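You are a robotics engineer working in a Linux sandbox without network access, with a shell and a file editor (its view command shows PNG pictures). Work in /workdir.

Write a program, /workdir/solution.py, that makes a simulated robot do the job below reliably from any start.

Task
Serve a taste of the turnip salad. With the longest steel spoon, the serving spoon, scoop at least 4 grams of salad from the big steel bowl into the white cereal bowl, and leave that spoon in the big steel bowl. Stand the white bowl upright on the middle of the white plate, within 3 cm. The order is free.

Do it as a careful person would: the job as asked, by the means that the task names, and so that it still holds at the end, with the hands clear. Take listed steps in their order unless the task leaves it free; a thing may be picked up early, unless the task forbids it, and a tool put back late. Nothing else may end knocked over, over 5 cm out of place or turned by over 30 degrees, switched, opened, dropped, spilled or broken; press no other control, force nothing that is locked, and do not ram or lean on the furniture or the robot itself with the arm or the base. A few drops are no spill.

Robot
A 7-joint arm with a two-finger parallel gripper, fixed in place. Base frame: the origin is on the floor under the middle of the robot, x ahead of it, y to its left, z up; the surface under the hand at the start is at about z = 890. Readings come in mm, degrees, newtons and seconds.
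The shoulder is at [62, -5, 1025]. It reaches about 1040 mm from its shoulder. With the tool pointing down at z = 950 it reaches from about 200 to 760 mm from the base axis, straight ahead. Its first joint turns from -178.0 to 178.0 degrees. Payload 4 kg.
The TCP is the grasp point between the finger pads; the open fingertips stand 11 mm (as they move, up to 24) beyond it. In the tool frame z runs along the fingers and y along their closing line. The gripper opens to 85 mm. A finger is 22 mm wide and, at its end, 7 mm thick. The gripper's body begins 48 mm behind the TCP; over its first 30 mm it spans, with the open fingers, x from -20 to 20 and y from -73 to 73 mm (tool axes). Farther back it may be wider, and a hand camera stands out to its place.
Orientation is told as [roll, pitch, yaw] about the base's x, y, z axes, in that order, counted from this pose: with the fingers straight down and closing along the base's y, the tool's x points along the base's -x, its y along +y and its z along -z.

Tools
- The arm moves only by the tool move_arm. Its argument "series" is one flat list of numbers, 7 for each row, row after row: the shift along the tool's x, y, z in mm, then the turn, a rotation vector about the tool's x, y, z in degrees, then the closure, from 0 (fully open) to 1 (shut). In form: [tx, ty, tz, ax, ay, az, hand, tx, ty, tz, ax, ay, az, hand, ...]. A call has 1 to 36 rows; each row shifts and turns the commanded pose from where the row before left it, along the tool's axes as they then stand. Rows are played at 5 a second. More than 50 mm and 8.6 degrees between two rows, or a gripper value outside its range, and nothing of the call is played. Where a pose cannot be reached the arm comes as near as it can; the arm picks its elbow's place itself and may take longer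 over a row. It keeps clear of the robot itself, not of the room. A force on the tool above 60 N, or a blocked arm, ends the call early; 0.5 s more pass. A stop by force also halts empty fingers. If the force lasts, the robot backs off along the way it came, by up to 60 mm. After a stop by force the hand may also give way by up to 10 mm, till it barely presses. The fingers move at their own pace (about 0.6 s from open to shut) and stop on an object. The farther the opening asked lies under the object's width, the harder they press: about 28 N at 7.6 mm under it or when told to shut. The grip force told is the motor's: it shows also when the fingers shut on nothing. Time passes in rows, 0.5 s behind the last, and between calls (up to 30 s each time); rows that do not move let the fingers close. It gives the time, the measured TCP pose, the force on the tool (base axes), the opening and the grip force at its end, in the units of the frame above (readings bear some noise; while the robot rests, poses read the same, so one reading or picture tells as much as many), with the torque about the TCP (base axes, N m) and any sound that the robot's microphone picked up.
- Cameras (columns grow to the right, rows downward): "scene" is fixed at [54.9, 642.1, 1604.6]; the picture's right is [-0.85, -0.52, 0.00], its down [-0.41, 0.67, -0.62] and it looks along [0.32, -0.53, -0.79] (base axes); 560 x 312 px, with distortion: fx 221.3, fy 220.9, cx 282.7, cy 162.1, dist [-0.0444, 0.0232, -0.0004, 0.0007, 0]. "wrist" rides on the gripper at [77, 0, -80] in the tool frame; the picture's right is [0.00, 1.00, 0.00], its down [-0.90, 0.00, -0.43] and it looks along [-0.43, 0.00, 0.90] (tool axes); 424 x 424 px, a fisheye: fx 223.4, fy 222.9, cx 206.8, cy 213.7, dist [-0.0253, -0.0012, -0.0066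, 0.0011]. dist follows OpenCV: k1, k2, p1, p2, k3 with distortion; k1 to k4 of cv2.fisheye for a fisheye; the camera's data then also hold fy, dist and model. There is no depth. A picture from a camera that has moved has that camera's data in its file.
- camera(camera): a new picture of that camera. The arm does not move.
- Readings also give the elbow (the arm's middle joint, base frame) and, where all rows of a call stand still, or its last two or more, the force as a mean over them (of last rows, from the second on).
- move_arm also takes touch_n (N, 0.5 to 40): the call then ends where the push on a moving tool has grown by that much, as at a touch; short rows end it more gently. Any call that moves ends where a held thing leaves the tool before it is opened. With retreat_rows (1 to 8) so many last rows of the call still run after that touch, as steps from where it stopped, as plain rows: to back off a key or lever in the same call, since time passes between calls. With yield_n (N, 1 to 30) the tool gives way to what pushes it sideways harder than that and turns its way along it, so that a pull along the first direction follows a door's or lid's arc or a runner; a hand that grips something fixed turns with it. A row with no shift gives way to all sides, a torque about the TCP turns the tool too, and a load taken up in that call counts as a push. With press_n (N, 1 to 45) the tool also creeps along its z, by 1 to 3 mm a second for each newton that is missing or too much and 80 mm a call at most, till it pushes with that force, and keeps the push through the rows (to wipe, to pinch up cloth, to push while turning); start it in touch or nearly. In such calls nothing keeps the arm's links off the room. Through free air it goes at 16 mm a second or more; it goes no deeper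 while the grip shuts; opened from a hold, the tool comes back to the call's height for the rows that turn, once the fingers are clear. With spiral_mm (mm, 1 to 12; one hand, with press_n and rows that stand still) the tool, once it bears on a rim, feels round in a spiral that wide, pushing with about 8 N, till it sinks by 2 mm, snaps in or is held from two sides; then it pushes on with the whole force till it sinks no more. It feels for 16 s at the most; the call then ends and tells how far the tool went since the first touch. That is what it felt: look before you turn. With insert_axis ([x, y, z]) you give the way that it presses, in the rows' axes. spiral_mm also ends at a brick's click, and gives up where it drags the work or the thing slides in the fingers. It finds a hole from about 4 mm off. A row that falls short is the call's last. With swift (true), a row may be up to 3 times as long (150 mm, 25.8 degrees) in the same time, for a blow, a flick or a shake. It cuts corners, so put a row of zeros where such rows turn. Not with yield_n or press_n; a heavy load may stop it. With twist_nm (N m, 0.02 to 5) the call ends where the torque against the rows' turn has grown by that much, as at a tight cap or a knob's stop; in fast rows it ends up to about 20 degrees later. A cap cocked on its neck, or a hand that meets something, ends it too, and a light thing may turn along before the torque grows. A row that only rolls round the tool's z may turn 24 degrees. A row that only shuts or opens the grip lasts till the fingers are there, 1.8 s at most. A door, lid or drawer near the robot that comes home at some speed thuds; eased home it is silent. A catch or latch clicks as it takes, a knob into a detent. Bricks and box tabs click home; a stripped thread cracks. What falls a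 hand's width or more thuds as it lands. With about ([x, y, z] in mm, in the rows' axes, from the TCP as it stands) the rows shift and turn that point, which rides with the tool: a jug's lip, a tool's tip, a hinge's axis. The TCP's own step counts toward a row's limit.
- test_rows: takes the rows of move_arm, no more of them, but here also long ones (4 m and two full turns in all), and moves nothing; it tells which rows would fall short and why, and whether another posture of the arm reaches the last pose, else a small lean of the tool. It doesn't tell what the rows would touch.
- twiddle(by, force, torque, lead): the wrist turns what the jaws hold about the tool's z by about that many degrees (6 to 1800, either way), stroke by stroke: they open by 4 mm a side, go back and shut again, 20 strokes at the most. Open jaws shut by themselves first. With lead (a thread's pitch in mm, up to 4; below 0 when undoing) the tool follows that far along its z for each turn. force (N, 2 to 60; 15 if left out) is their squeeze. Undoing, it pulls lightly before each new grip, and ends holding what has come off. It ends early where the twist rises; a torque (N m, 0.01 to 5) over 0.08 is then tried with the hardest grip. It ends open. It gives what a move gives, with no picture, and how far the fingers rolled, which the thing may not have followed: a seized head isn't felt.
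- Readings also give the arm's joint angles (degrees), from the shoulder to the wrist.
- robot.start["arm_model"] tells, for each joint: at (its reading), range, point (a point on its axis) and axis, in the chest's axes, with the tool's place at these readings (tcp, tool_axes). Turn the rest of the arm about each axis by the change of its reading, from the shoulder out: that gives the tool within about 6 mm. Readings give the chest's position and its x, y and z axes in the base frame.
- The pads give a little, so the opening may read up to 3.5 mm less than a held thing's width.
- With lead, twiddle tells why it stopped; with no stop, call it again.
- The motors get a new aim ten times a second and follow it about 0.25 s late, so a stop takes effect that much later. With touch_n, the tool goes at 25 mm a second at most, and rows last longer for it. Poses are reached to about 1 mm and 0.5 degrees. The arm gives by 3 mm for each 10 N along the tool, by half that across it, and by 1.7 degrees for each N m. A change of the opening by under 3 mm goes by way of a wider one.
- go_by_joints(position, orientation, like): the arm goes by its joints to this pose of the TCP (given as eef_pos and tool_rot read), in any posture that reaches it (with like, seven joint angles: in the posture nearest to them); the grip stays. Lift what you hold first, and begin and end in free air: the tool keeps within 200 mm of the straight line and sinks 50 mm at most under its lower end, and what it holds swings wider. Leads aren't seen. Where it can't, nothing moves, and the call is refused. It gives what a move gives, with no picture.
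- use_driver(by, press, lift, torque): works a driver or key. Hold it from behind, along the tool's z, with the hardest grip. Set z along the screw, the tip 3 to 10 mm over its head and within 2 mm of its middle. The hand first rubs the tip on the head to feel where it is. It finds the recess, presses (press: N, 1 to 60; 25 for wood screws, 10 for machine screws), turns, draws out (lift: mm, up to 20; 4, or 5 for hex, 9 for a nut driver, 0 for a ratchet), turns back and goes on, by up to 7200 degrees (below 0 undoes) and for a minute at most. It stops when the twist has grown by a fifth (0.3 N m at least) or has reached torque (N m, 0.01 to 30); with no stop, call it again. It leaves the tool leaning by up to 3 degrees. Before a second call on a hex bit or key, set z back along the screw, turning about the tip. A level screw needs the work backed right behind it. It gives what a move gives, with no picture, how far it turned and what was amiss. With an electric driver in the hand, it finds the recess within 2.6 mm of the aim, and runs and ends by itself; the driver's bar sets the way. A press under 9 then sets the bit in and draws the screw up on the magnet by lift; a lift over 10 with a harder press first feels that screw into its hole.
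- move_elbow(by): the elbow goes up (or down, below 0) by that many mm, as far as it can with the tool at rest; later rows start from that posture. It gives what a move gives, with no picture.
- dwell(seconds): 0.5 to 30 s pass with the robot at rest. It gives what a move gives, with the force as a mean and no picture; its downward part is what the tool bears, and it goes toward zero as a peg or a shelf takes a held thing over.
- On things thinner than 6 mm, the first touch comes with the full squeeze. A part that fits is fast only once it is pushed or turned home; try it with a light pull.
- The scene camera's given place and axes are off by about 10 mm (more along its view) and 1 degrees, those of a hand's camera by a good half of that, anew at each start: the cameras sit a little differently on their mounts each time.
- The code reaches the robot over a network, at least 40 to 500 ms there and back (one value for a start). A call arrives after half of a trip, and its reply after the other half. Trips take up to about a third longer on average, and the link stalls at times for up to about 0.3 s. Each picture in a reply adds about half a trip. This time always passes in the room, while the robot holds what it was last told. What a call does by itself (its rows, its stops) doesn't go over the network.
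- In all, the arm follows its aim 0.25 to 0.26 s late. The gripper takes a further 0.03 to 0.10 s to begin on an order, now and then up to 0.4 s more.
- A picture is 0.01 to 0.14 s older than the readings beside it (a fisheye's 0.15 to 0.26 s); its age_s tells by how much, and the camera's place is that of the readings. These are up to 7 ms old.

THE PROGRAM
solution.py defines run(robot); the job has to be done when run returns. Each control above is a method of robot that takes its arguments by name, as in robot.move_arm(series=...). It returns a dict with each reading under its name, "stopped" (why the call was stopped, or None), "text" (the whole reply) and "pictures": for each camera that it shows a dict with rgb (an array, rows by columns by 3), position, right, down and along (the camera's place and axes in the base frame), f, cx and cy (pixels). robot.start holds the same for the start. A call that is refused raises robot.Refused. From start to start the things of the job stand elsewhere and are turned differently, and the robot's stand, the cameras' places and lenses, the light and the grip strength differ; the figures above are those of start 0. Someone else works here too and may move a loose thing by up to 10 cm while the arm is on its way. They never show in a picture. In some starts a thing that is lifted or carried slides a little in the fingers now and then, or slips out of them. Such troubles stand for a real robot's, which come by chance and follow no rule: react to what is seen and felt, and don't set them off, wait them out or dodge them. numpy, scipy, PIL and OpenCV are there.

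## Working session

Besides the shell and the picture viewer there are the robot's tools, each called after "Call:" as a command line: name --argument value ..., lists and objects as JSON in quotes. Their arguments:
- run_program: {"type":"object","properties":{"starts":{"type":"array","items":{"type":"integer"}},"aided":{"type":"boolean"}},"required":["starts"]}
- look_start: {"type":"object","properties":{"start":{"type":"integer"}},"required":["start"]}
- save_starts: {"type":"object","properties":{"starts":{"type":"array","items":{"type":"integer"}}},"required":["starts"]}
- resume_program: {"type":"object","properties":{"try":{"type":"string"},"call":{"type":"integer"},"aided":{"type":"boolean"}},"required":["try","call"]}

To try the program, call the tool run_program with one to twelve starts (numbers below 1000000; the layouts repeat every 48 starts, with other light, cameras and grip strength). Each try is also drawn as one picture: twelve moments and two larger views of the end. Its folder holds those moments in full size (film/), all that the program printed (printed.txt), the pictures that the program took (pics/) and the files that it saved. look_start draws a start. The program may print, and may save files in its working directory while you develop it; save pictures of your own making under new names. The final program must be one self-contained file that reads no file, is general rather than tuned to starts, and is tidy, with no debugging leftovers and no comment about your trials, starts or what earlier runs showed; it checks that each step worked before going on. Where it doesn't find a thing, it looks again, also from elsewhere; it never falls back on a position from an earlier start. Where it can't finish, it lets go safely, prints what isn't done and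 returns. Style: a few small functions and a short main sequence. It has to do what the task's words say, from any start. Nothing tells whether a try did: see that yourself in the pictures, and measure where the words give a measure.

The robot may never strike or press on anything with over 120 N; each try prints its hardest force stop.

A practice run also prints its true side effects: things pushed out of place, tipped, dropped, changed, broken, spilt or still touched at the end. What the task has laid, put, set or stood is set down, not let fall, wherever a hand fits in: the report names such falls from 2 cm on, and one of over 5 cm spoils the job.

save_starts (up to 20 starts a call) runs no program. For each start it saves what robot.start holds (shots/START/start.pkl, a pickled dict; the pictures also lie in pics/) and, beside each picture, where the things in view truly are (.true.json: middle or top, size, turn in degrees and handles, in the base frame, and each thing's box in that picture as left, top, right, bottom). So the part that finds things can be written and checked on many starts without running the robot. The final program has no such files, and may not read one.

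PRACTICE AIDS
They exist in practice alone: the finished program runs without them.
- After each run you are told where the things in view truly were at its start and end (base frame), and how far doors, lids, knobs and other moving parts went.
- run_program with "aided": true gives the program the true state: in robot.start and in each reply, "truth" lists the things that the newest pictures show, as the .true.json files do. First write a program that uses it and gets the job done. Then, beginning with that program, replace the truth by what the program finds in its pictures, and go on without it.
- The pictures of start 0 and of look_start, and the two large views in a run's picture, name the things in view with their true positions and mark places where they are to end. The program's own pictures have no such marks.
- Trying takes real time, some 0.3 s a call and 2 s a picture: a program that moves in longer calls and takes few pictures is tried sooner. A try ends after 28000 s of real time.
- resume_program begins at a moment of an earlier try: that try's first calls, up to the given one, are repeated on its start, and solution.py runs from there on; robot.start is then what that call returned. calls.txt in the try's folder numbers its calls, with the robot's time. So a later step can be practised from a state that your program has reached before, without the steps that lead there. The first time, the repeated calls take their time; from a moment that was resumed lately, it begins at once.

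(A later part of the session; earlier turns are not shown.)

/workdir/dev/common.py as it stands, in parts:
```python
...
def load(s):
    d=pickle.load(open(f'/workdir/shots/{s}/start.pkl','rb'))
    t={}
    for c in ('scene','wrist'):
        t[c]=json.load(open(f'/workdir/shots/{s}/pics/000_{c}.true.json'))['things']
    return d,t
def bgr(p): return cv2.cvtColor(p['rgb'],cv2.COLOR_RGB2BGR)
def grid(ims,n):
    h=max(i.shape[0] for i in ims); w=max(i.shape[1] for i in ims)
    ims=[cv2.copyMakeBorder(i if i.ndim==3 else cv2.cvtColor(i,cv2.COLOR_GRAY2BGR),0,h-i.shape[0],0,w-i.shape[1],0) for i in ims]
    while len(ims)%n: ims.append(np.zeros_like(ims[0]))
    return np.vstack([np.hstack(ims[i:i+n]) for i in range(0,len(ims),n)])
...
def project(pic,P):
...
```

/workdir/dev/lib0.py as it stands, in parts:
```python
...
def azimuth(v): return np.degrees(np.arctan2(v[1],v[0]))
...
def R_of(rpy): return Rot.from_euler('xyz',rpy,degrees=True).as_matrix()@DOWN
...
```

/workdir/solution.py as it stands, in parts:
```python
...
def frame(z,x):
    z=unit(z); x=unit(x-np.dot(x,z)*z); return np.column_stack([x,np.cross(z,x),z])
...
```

View /workdir/dev/out/a.png

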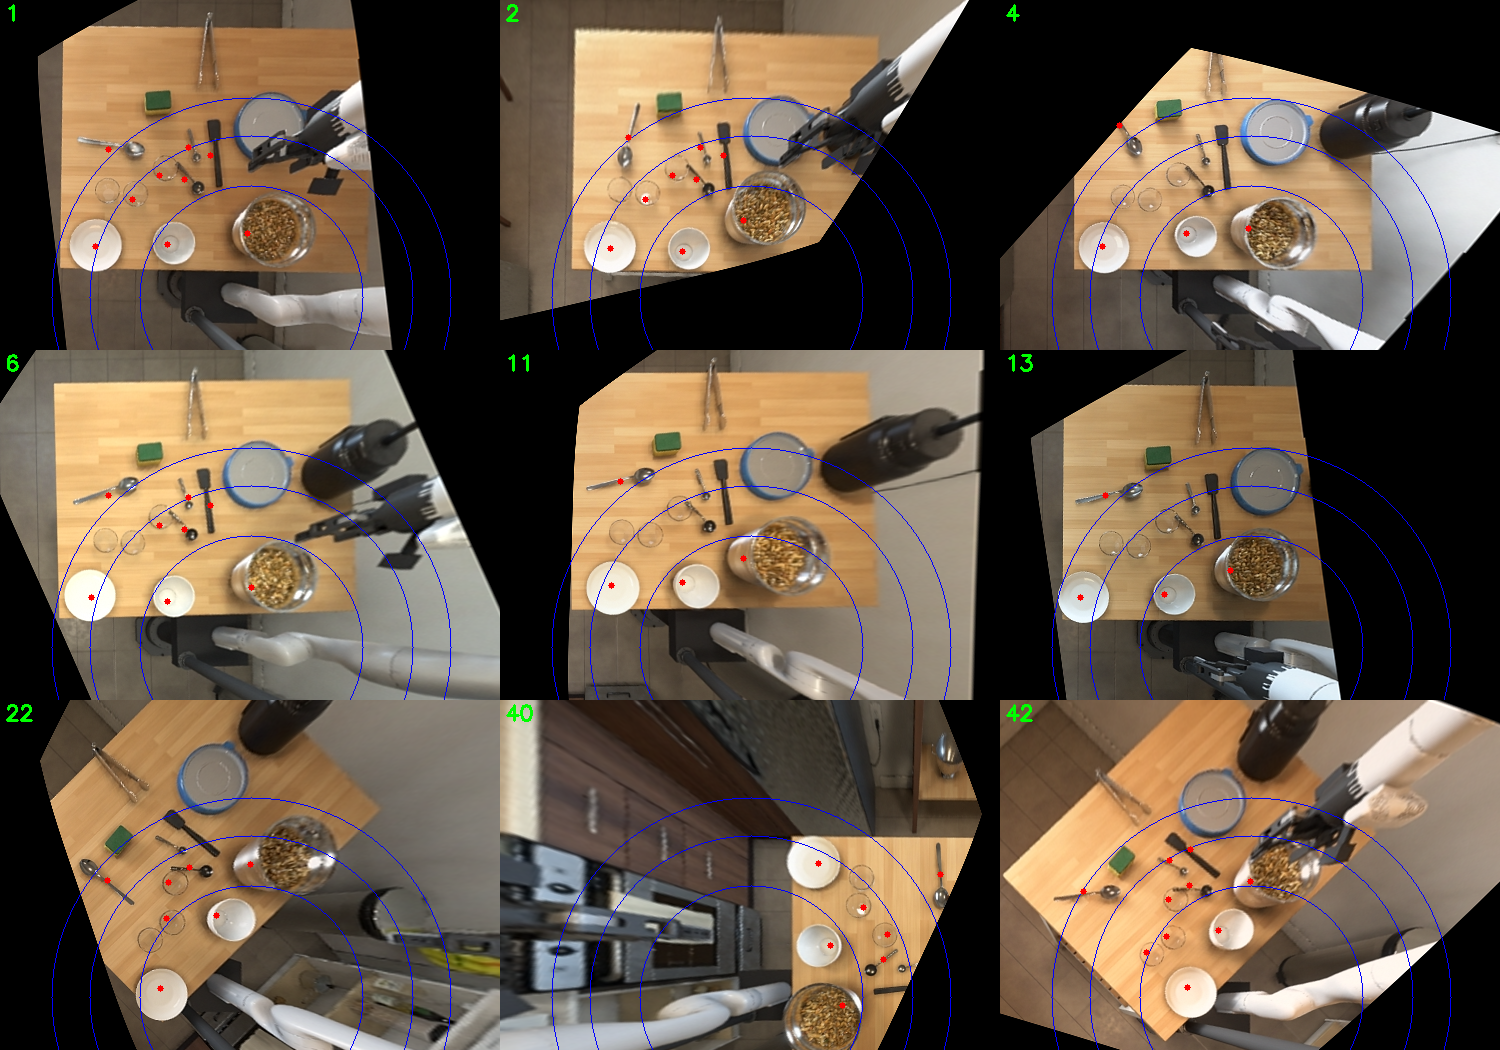

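```bash
cd /workdir/dev; python - <<'E'
from common import *
from lib0 import *
for s in range(48):
    d,t=load(s); T={}
    for c in ('scene','wrist'):
        for th in t[c]: T[th['name']]=th
    f=lambda n:('%4.0f/%3.0f'%(azimuth(np.array(T[n]['centre'])-SH),np.hypot(*(np.array(T[n]['centre'])-SH)[:2])) if n in T else '    -   ')
    p=np.array(d['eef_pos'])
    print('%2d hand %4.0f/%3.0f z%4.0f'%(s,azimuth(p-SH),np.hypot(*(p-SH)[:2]),p[2]),d['tool_rot'],'big',f('steel salad bowl'),'wb',f('cereal bowl'),'pl',f('side plate'),'sp',f('serving spoon'), (T['serving spoon']['yaw']-azimuth(np.array(T['serving spoon']['centre'])-SH)+180)%360//1-180 if 'serving spoon' in T else '')
ims=[cv2.resize(bgr(load(s)[0]['pictures']['wrist'])[200:,:],None,fx=1.2,fy=1.2) for s in range(0,24,2)]
cv2.imwrite('out/a.png',grid(ims,3))
E
```

```text
 0 hand   34/409 z1207 [0.0, 0.0, 0.1] big   -0/341 wb   39/382 pl   64/576 sp   33/789 64.0
 1 hand   28/406 z1207 [0.2, -0.1, 0.1] big    3/256 wb   58/395 pl   72/655 sp   44/823 -147.0
 2 hand   24/320 z1230 [0.0, 0.0, 0.1] big    6/308 wb   57/328 pl   71/597 sp   38/805 129.0
 3 hand   72/357 z1206 [0.0, 0.0, 0.0] big    6/308 wb   53/366 pl   71/623 sp   43/810 -160.0
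 4 hand   74/359 z1245 [0.0, 0.0, 0.1] big    2/274 wb   46/364 pl   71/631 sp   37/866 173.0
 5 hand   23/320 z1206 [0.0, -0.1, -0.1] big    6/308 wb   43/381 pl   68/539 sp   42/767 -164.0
 6 hand   22/319 z1207 [0.0, 0.0, 0.0] big   -0/240 wb   61/382 pl   73/671 sp   43/833 -119.0
 7 hand  -10/314 z1228 [0.0, 0.0, 0.0] big    6/308 wb   53/357 pl   71/664 sp   40/827 -118.0
 8 hand   47/335 z1238 [0.0, 0.0, 0.0] big    6/308 wb   47/377 pl   69/535 sp   43/815 -104.0
 9 hand   39/409 z1206 [0.0, 0.0, 0.1] big    6/308 wb   54/344 pl   67/591 sp   37/776 63.0
10 hand   -2/314 z1206 [0.0, -0.1, 0.0] big    6/308 wb   48/370 pl   66/525 sp   35/838 141.0
11 hand   77/362 z1206 [0.0, 0.0, 0.0] big    5/358 wb   47/377 pl   66/610 sp   38/844 -118.0
12 hand   64/349 z1206 [0.0, 0.0, 0.1] big    5/358 wb   41/386 pl   68/680 sp   33/789 64.0
13 hand   84/370 z1206 [0.0, -0.1, 0.1] big   15/317 wb   59/407 pl   74/710 sp   44/842 -124.0
14 hand   10/316 z1207 [0.0, -0.1, 0.0] big   -9/274 wb   51/371 pl   70/607 sp   36/748 62.0
15 hand   62/347 z1234 [0.0, 0.0, 0.0] big    6/308 wb   53/342 pl   67/591 sp   44/756 -134.0
16 hand   80/365 z1206 [0.0, 0.0, 0.0] big    6/308 wb   55/328 pl   67/591 sp   37/844 142.0
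17 hand   32/408 z1207 [0.0, 0.0, 0.0] big    6/251 wb   53/373 pl   69/587 sp   39/778 59.0
18 hand   17/317 z1206 [0.0, 0.0, 0.0] big    6/308 wb   45/356 pl   67/531 sp   39/808 -39.0
19 hand   88/374 z1207 [0.0, 0.0, 0.0] big   -0/287 wb   55/383 pl   69/637 sp   39/778 59.0
20 hand   88/374 z1206 [0.0, 0.0, 0.1] big   15/317 wb   60/370 pl   69/637 sp   39/778 59.0
21 hand    1/314 z1206 [0.0, 0.0, 0.0] big   15/317 wb   56/379 pl   71/581 sp   41/844 159.0
22 hand   10/316 z1206 [0.0, 0.0, 0.0] big    0/532 wb   23/355 pl   85/366 sp   51/739 1.0
23 hand   73/358 z1240 [0.0, 0.0, 0.0] big    6/308 wb   55/357 pl   67/591 sp   36/748 62.0
24 hand   51/337 z1227 [0.0, 0.0, 0.0] big  -13/285 wb   53/360 pl   67/591 sp   43/819 -140.0
25 hand   76/360 z1236 [0.1, 0.0, 0.1] big    6/308 wb   51/361 pl   67/591 sp   35/898 153.0
26 hand   19/319 z1207 [0.0, 0.0, 0.0] big   -7/242 wb   51/286 pl   65/545 sp   36/774 140.0
27 hand   74/359 z1206 [0.0, 0.0, 0.0] big    6/308 wb   47/377 pl   68/534 sp   36/871 167.0
28 hand   65/350 z1206 [0.0, 0.0, 0.0] big   -3/306 wb   41/342 pl   69/537 sp   32/720 65.0
29 hand   67/352 z1228 [0.0, 0.0, 0.1] big   -2/335 wb   42/413 pl   63/537 sp   37/835 -65.0
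30 hand   81/366 z1206 [0.0, 0.0, 0.0] big   -3/306 wb   46/321 pl   68/508 sp   32/862 144.0
31 hand   18/318 z1206 [0.1, 0.0, -0.1] big   -3/356 wb   39/358 pl   64/584 sp   32/841 171.0
32 hand   -8/314 z1207 [0.0, 0.0, 0.0] big   -2/255 wb   58/384 pl   71/575 sp   39/778 59.0
33 hand   66/352 z1206 [0.0, 0.0, 0.0] big   -3/306 wb   50/312 pl   69/594 sp   41/770 -122.0
34 hand   20/319 z1206 [0.0, 0.0, 0.0] big   -3/306 wb   44/304 pl   65/545 sp   32/720 65.0
35 hand   14/317 z1206 [0.0, 0.0, 0.0] big    6/308 wb   52/342 pl   72/638 sp   35/801 49.0
36 hand   29/407 z1207 [0.1, -0.1, 0.1] big   -8/280 wb   57/313 pl   70/540 sp   37/773 131.0
37 hand   30/384 z1206 [0.0, 0.0, 0.0] big   -3/356 wb   46/346 pl   61/568 sp   35/879 -142.0
38 hand  -18/315 z1241 [0.0, 0.0, 0.0] big  -13/274 wb   54/361 pl   67/558 sp   32/762 56.0
39 hand   34/325 z1207 [0.0, 0.0, 0.0] big  -20/303 wb   51/323 pl   68/593 sp   32/754 64.0
40 hand  -52/331 z1226 [0.0, 0.0, 0.0] big  -95/365 wb  -57/377 pl  -27/596 sp  -57/902 -121.0
41 hand    5/315 z1207 [0.0, 0.0, 0.0] big    3/248 wb   61/379 pl   71/597 sp   45/821 -136.0
42 hand   35/410 z1206 [0.0, 0.0, 0.0] big    0/461 wb   26/299 pl   82/260 sp   58/795 -143.0
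43 hand  -17/315 z1206 [0.0, 0.0, 0.0] big  -38/323 wb    3/374 pl   25/613 sp   -9/771 43.0
44 hand    0/315 z1206 [0.0, -0.1, 0.0] big    6/308 wb   56/336 pl   69/585 sp   36/823 163.0
45 hand   18/318 z1206 [0.0, 0.0, 0.0] big    6/308 wb   50/357 pl   67/591 sp   35/860 135.0
46 hand   43/386 z1206 [0.0, 0.0, 0.0] big    6/308 wb   52/321 pl   68/527 sp   39/837 -134.0
47 hand   33/409 z1207 [0.0, 0.0, 0.1] big  -15/293 wb   39/275 pl   71/666 sp   40/795 -119.0
```

View /workdir/dev/out/a.png

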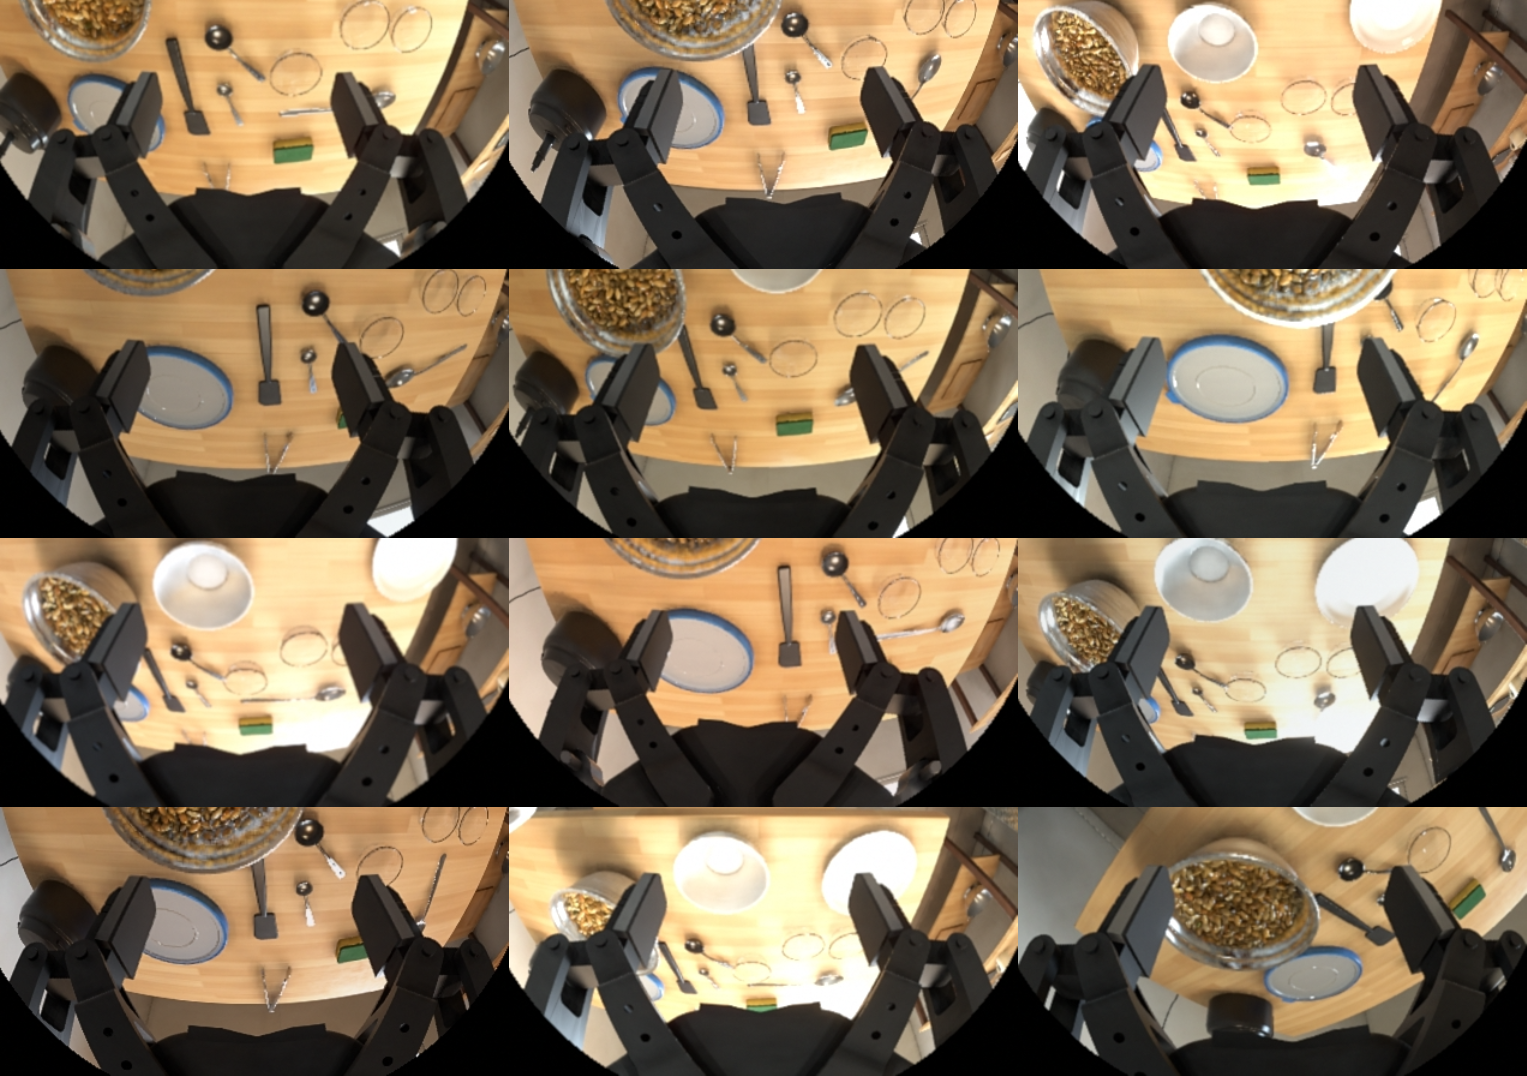

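```bash
cd /workdir/dev; python - <<'E'
from common import *
from lib0 import *
ims=[]
for s in (0,6,8,14,18,23):
    d,t=load(s); p=d['pictures']['wrist']; R=R_of(d['tool_rot']); o=np.array(d['eef_pos'])
    im=cv2.resize(np.clip((bgr(p)[225:365,50:370]/255.)**.6*255,0,255).astype(np.uint8),None,fx=2.4,fy=2.4,interpolation=cv2.INTER_CUBIC)
    px=lambda P:tuple(np.round((project(p,o+R@np.array(P,float))-[50,225]+.5)*2.4-.5).astype(int))
    for g in (1,-1):
        for a,b in [((11,42.5,11),(11,49.5,11)),((11,42.5,11),(-11,42.5,11)),((-11,42.5,11),(-11,42.5,-26)),((11,42.5,11),(11,42.5,-26)),((11,49.5,11),(11,49.5,-26))]:
            cv2.line(im,px(np.array(a)*[1,g,1]),px(np.array(b)*[1,g,1]),(0,0,255),1)
    ims.append(im)
    print(s,R.T@(p['position']-o),R.T@p['along'],p['f'],p['cx'],p['cy'],d['opening'])
cv2.imwrite('out/a.png',grid(ims,2))
E
```

```text
0 [ 7.70002318e+01 -6.56094112e-02 -7.90000000e+01] [-4.29401615e-01  5.50554020e-04  9.03100000e-01] 223.4 206.8 213.7 85.2
6 [ 77.1  -0.3 -78.7] [-4.302e-01  9.000e-04  9.028e-01] 223.4 206.8 213.7 85.3
8 [ 77.   -0.2 -79. ] [-4.304e-01  4.000e-04  9.026e-01] 223.4 206.8 213.7 85.3
14 [ 76.96304883   0.         -78.53444541] [-0.43112575  0.0025      0.90235383] 223.4 206.8 213.7 85.1
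18 [ 76.5  -0.2 -78.8] [-4.309e-01  4.000e-04  9.024e-01] 223.4 206.8 213.7 85.3
23 [ 76.6   0.1 -79. ] [-0.431   0.0012  0.9023] 223.4 206.8 213.7 85.2
```

View /workdir/dev/out/a.png

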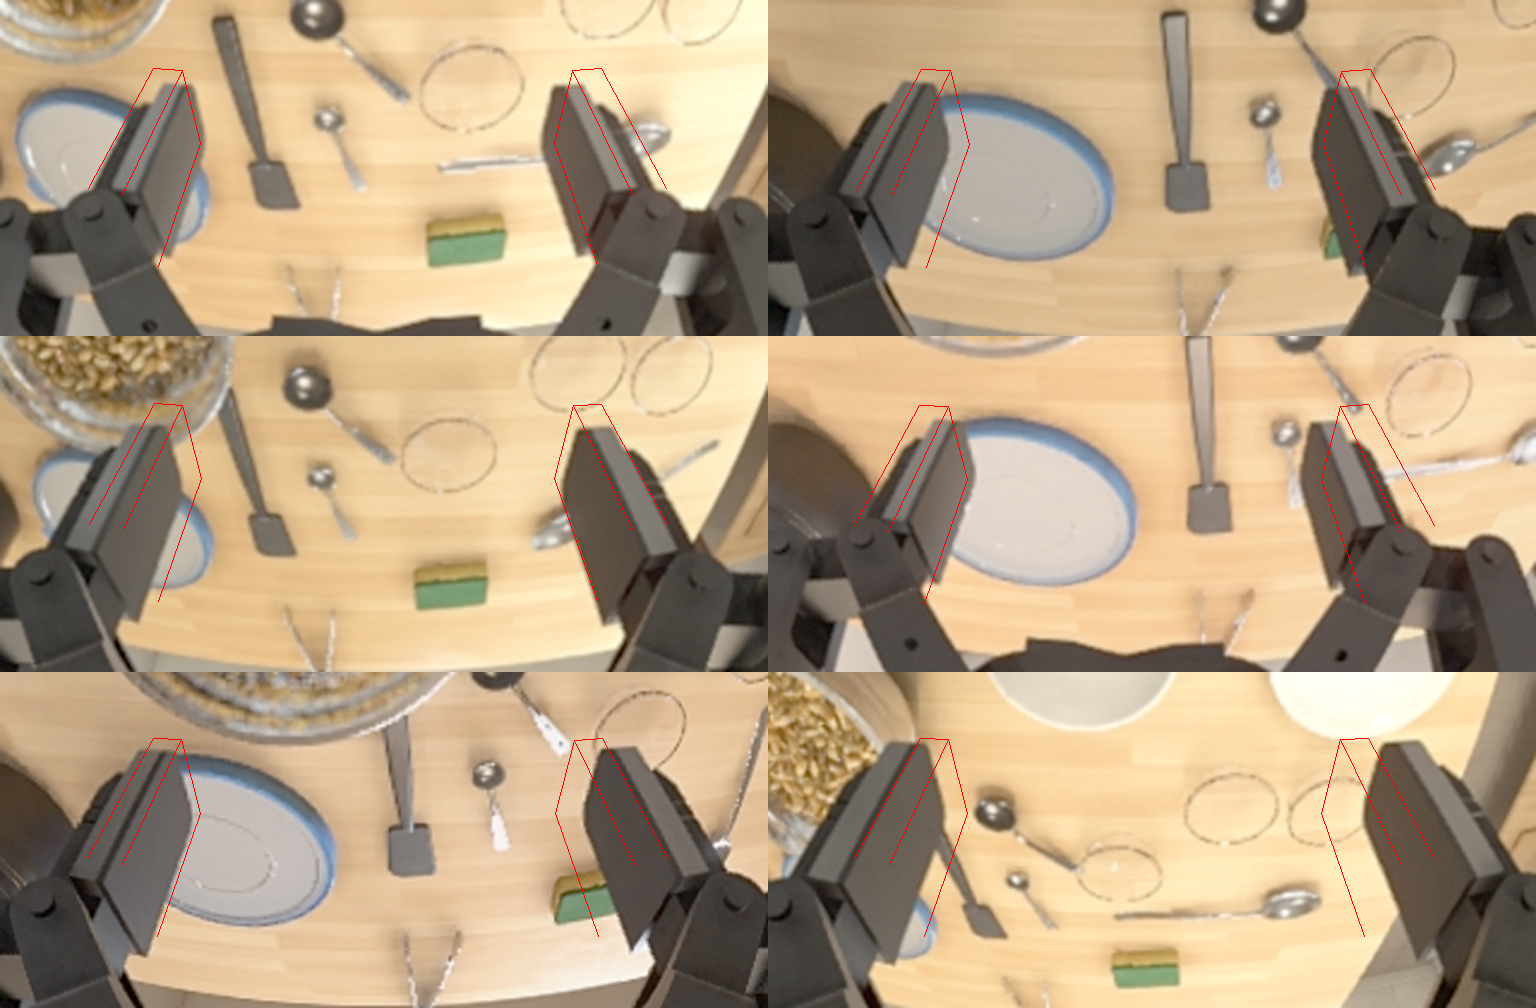

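```bash
cd /workdir/dev; python - <<'E'
from common import *
from lib0 import *
for s in range(48):
    d,t=load(s); T={}
    for c in ('scene','wrist'):
        for th in t[c]: T[th['name']]=th
    p=d['pictures']['scene']; a=p['position']+p['along']*(890-p['position'][2])/p['along'][2]
    A=[azimuth(np.array(T[n]['centre'])-SH) for n in ('steel salad bowl','cereal bowl','side plate') if n in T]
    print('%2d aim %4.0f/%3.0f  mean %4.0f'%(s,azimuth(a-SH),np.hypot(*(a-SH)[:2]),np.mean(A)),np.round(A),np.round(p['position']),p['f'],d['pictures']['wrist']['f'],d['pictures']['wrist']['cx'])
E
```

```text
 0 aim   30/333  mean   34 [-0. 39. 64.] [  55.  642. 1605.] 221.3 223.4 206.8
 1 aim   59/353  mean   44 [ 3. 58. 72.] [ 220.  496. 1603.] 203.1 223.4 206.8
 2 aim   47/888  mean   45 [ 6. 57. 71.] [  60.  502. 1606.] 186.8 223.4 206.8
 3 aim   57/430  mean   43 [ 6. 53. 71.] [ 221.  644. 1604.] 249.8 223.4 206.8
 4 aim   73/445  mean   40 [ 2. 46. 71.] [ 396.  646. 1604.] 221.7 223.4 206.8
 5 aim   41/220  mean   39 [ 6. 43. 68.] [  54.  492. 1445.] 177.8 223.4 206.8
 6 aim   49/452  mean   45 [-0. 61. 73.] [ 223.  644. 1604.] 204.6 223.4 206.8
 7 aim   53/363  mean   43 [ 6. 53. 71.] [  55.  495. 1444.] 177.8 223.4 206.8
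 8 aim   41/616  mean   41 [ 6. 47. 69.] [  59.  645. 1447.] 234.5 223.4 206.8
 9 aim   44/573  mean   43 [ 6. 54. 67.] [  58.  498. 1604.] 235.1 223.4 206.8
10 aim   39/1049  mean   40 [ 6. 48. 66.] [  61.  650. 1608.] 177.8 223.4 206.8
11 aim   45/462  mean   39 [ 5. 47. 66.] [ 400.  642. 1444.] 196.9 223.4 206.8
12 aim  143/242  mean   38 [ 5. 41. 68.] [ 215. -491. 1606.] 233.0 223.4 206.8
13 aim   64/440  mean   49 [15. 59. 74.] [ 221.  645. 1603.] 254.0 223.4 206.8
14 aim   -8/750  mean   37 [-9. 51. 70.] [ 229. -642. 1448.] 220.3 223.4 206.8
15 aim   18/599  mean   42 [ 6. 53. 67.] [ 404.  494. 1604.] 177.8 223.4 206.8
16 aim   57/668  mean   43 [ 6. 55. 67.] [ 223. -487. 1450.] 262.9 223.4 206.8
17 aim   46/297  mean   43 [ 6. 53. 69.] [  54.  641. 1445.] 208.3 223.4 206.8
18 aim   39/754  mean   40 [ 6. 45. 67.] [  61.  647. 1447.] 200.5 223.4 206.8
19 aim   75/441  mean   41 [-0. 55. 69.] [ 219.  498. 1602.] 214.5 223.4 206.8
20 aim   51/760  mean   48 [15. 60. 69.] [  58.  649. 1604.] 209.4 223.4 206.8
21 aim   34/522  mean   47 [15. 56. 71.] [  57.  644. 1606.] 210.2 223.4 206.8
22 aim   26/535  mean   36 [ 0. 23. 85.] [ 403.  641. 1446.] 187.6 223.4 206.8
23 aim   48/456  mean   43 [ 6. 55. 67.] [ 223.  644. 1603.] 265.5 223.4 206.8
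24 aim   47/404  mean   36 [-13.  53.  67.] [  55.  496. 1604.] 257.9 223.4 206.8
25 aim   65/546  mean   42 [ 6. 51. 67.] [ 398.  647. 1603.] 177.8 223.4 206.8
26 aim   40/613  mean   36 [-7. 51. 65.] [  58.  646. 1605.] 197.6 223.4 206.8
27 aim   54/405  mean   40 [ 6. 47. 68.] [ 222.  496. 1443.] 208.0 223.4 206.8
28 aim   41/561  mean   36 [-3. 41. 69.] [ 402.  644. 1603.] 224.5 223.4 206.8
29 aim   27/665  mean   34 [-2. 42. 63.] [ 405.  496. 1604.] 186.5 223.4 206.8
30 aim  103/155  mean   37 [-3. 46. 68.] [ 216.  640. 1604.] 198.1 223.4 206.8
31 aim   85/374  mean   33 [-3. 39. 64.] [ 218.  497. 1603.] 199.8 223.4 206.8
32 aim   55/552  mean   43 [-2. 58. 71.] [ 224.  499. 1442.] 177.8 223.4 206.8
33 aim   58/407  mean   39 [-3. 50. 69.] [ 398.  497. 1603.] 232.8 223.4 206.8
34 aim   31/434  mean   36 [-3. 44. 65.] [  58.  494. 1445.] 213.9 223.4 206.8
35 aim   45/909  mean   43 [ 6. 52. 72.] [  60.  650. 1606.] 188.9 223.4 206.8
36 aim   45/486  mean   40 [-8. 57. 70.] [  58.  496. 1445.] 182.3 223.4 206.8
37 aim   29/367  mean   35 [-3. 46. 61.] [ 223.  494. 1604.] 215.1 223.4 206.8
38 aim   29/198  mean   36 [-13.  54.  67.] [ 220.  493. 1604.] 194.3 223.4 206.8
39 aim   53/350  mean   33 [-20.  51.  68.] [  54.  643. 1605.] 215.5 223.4 206.8
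40 aim  -37/426  mean  -60 [-95. -57. -27.] [ 224. -642. 1445.] 177.8 223.4 206.8
41 aim   36/196  mean   45 [ 3. 61. 71.] [  53.  493. 1604.] 187.1 223.4 206.8
42 aim   60/639  mean   36 [ 0. 26. 82.] [  56.  648. 1604.] 197.6 223.4 206.8
43 aim   -3/915  mean   -4 [-38.   3.  25.] [  62.  493. 1450.] 208.8 223.4 206.8
44 aim   38/447  mean   44 [ 6. 56. 69.] [ 224.  496. 1604.] 204.3 223.4 206.8
45 aim   40/561  mean   41 [ 6. 50. 67.] [  59.  497. 1446.] 208.0 223.4 206.8
46 aim   47/654  mean   42 [ 6. 52. 68.] [  59.  499. 1446.] 209.5 223.4 206.8
47 aim   75/350  mean   31 [-15.  39.  71.] [ 218.  643. 1444.] 177.8 223.4 206.8
```

```bash
cd /workdir/dev; cat > p1_base.py <<'E'
"""Serve a taste of salad into the white bowl, and stand that bowl on the plate.

Lengths are in mm and angles in degrees, in the robot's base frame. All seeing is done with the wrist camera.
"""
from collections import namedtuple

import cv2
import numpy as np
from scipy import ndimage, optimize
from scipy.spatial.transform import Rotation

UP = np.array([0., 0., 1.])
TABLE = 890.
SHOULDER = np.array([62., -5., 1025.])
UPPER_ARM, FOREARM, HAND = 421., 314.4, 309.5
WRIST_RANGE, WRIST_BEND = 722., 110.
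CAMERA = np.array([77., 0., -80.])
FINGERTIP = 22.7
TOOL_DOWN = np.diag([-1., 1., -1.])


class Unfinished(Exception):
    """A step could not be done."""


# ---------------------------------------------------------------- geometry

def turn(axis, angle):
    return Rotation.from_euler(axis, angle, degrees=True).as_matrix()


def heading(angle):
    angle = np.radians(angle)
    return np.stack([np.cos(angle), np.sin(angle), 0 * angle], -1)


def bearing(point):
    return np.degrees(np.arctan2(point[1] - SHOULDER[1], point[0] - SHOULDER[0]))


def radius(point):
    return np.hypot(point[0] - SHOULDER[0], point[1] - SHOULDER[1])


def around(angle, distance, height=0.):
    """The point at this bearing and distance from the shoulder, this high over the table."""
    return SHOULDER * [1, 1, 0] + distance * heading(angle) + (TABLE + height) * UP


def wrapped(angle):
    return (angle + 180) % 360 - 180


def tool(yaw, lean=0., roll=0.):
    """Tool axes with the camera on the side of yaw, the fingers leaning that way and rolled across it."""
    return turn('ZXY', [yaw, roll, -lean]) @ np.diag([1., -1., -1.])


class Pose(namedtuple('Pose', 'p R')):
    """A place and its axes."""

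    def __matmul__(self, other):
        return Pose(self.at(other.p), self.R @ other.R)

    def at(self, points):
        return self.p + points @ self.R.T

    def inverse(self):
        return Pose(-self.p @ self.R, self.R.T)

    def shifted(self, by):
        return Pose(self.p + by, self.R)

    def polar(self):
        yaw, roll, pitch = Rotation.from_matrix(self.R @ np.diag([1., -1., -1.])).as_euler('ZXY', degrees=True)
        angle = bearing(self.p)
        return np.array([angle, radius(self.p), self.p[2] - TABLE, wrapped(yaw - angle), -pitch, roll])


def wrist_distance(p, fingers):
    return np.linalg.norm(p - HAND * fingers - SHOULDER, axis=-1)


def drawn_in(pose):
    """The pose, moved toward the robot as far as the arm's reach demands."""
    while wrist_distance(pose.p, pose.R[:, 2]) > WRIST_RANGE and radius(pose.p) > 300:
        pose = pose.shifted(-2 * heading(bearing(pose.p)))
    return pose


# ---------------------------------------------------------------- the arm

class Arm:
    """Moves the tool by poses, and keeps the commanded pose and the last readings."""

    def __init__(self, robot):
        self.robot, self.reading, self.closure = robot, robot.start, 0.
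        self.pose = self.measured

    @property
    def measured(self):
        axes = turn('xyz', self.reading['tool_rot']) @ TOOL_DOWN
        return Pose(np.array(self.reading['eef_pos'], float), axes)

    @property
    def opening(self):
        return self.reading['opening']

    def go(self, *poses, step=30., swing=7., rest=0, **options):
        """Go straight from pose to pose, by step mm and swing degrees a row. True if nothing stopped the arm."""
        rows = []
        for goal in poses:
            spin = Rotation.from_matrix(self.pose.R.T @ goal.R).as_rotvec(degrees=True)
            way = goal.p - self.pose.p
            count = int(max(np.linalg.norm(way) / step, np.linalg.norm(spin) / swing)) + 1
            for i in range(count):
                axes = self.pose.R @ Rotation.from_rotvec(spin * i / count, degrees=True).as_matrix()
                rows.append([*(way @ axes / count), *(spin / count), self.closure])
            self.pose = goal
        rows += [[0] * 6 + [self.closure]] * rest
        for first in range(0, len(rows), 36):
            self.reading = self.robot.move_arm(series=np.ravel(rows[first:first + 36]).tolist(), **options)
            if self.reading['stopped'] or any(key.startswith('out of reach') for key in self.reading):
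                self.pose = self.measured
                return False
        return True

    def travel(self, goal, **options):
        """Go to a pose in an arc round the shoulder, never turning the camera past the robot's side."""
        start, end = self.pose.polar(), goal.polar()
        change = np.abs(end - start)
        count = int(max(np.linalg.norm(goal.p - self.pose.p) / 22, (change[0] + change[3]) / 5, *change[4:] / 5)) + 2
        path = [drawn_in(Pose(around(angle, distance, height), tool(angle + yaw, lean, roll)))
                for angle, distance, height, yaw, lean, roll in np.linspace(start, end, count)[1:]]
        return self.go(*path, **options)

    def jump(self, goal):
        """Go by the joints, into the posture with the elbow up and the last joint in the middle of its range."""
        angles = Rotation.from_matrix(goal.R @ TOOL_DOWN).as_euler('xyz', degrees=True)
        self.reading = self.robot.go_by_joints(position=goal.p.tolist(), orientation=angles.tolist(),
                                               like=[bearing(goal.p), 10, 0, 80, 0, 65, 0])
        self.pose = goal

    def grip(self, opening):
        self.closure = 1 - opening / 85
        self.go(rest=3)
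E
cat > rec.py <<'E'


import pickle
class Rec:
    def __init__(s, robot):
        s.r = robot; s.start = robot.start; s.Refused = robot.Refused; s.log = [('start', robot.start)]; s.tag = ''; s.last = robot.start; s.known = {}
        s.seen(robot.start)
    def seen(s, r):
        s.last = r
        for t in r.get('truth', []) or []: s.known[t['name']] = t
    def __getattr__(s, name):
        def call(**kw):
            import inspect
            tag = '/'.join(f.function for f in inspect.stack()[1:6][::-1] if f.function not in ('run', 'main', 'call', '<module>', 'real_run'))
            r = getattr(s.r, name)(**kw); s.log.append((tag + s.tag, r)); s.seen(r); return r
        return call
    def note(s, tag, v): s.log.append(('note', {tag: v}))
    def save(s): pickle.dump(s.log, open('log.pkl', 'wb'))
E
cat > e5.py <<'E'
def vantage(point, distance, yaw, lean):
    R = tool(bearing(point) + yaw, lean)
    along = R @ np.array([-0.43, 0, 0.903])
    return Pose(point - distance * along - R @ CAMERA, R)
def run(robot):
    robot = Rec(robot); a = Arm(robot)
    try:
        az = bearing(a.pose.p)
        def pic(tag):
            robot.tag = ':' + tag; robot.camera(camera='wrist'); robot.tag = ''
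        def T(n):
            if n not in robot.known: robot.camera(camera='scene')
            return np.array(robot.known[n]['centre']) * [1, 1, 0] + UP * 890
        a.jump(Pose(around(az, 380, 330), tool(az, 12))); a.go(rest=1); pic('first')
        out = []
        for n, h, yaw in (('steel salad bowl', 126, -60), ('cereal bowl', 68, 60), ('side plate', 20, 0)):
            ok = a.travel(vantage(T(n) + UP * h, 300, yaw, 15), rest=1); pic(n); out.append((ok, round(a.reading['joint angles'][5])))
        az = np.mean([bearing(T(n)) for n in ('steel salad bowl', 'cereal bowl', 'side plate')])
        ok = a.travel(vantage(around(az, 780), 380, 0, 40), rest=1); pic('search'); out.append((ok, round(a.reading['joint angles'][5])))
        ok = a.travel(vantage(T('serving spoon'), 270, 0, 45), rest=1); pic('near'); out.append((ok, round(a.reading['joint angles'][5])))
        print(out)
    finally: robot.save()
E
cat p1_base.py rec.py e5.py > ../solution.py; python -c "import sys; sys.path.insert(0,'/workdir'); import solution"
```

```text
(no output)
```

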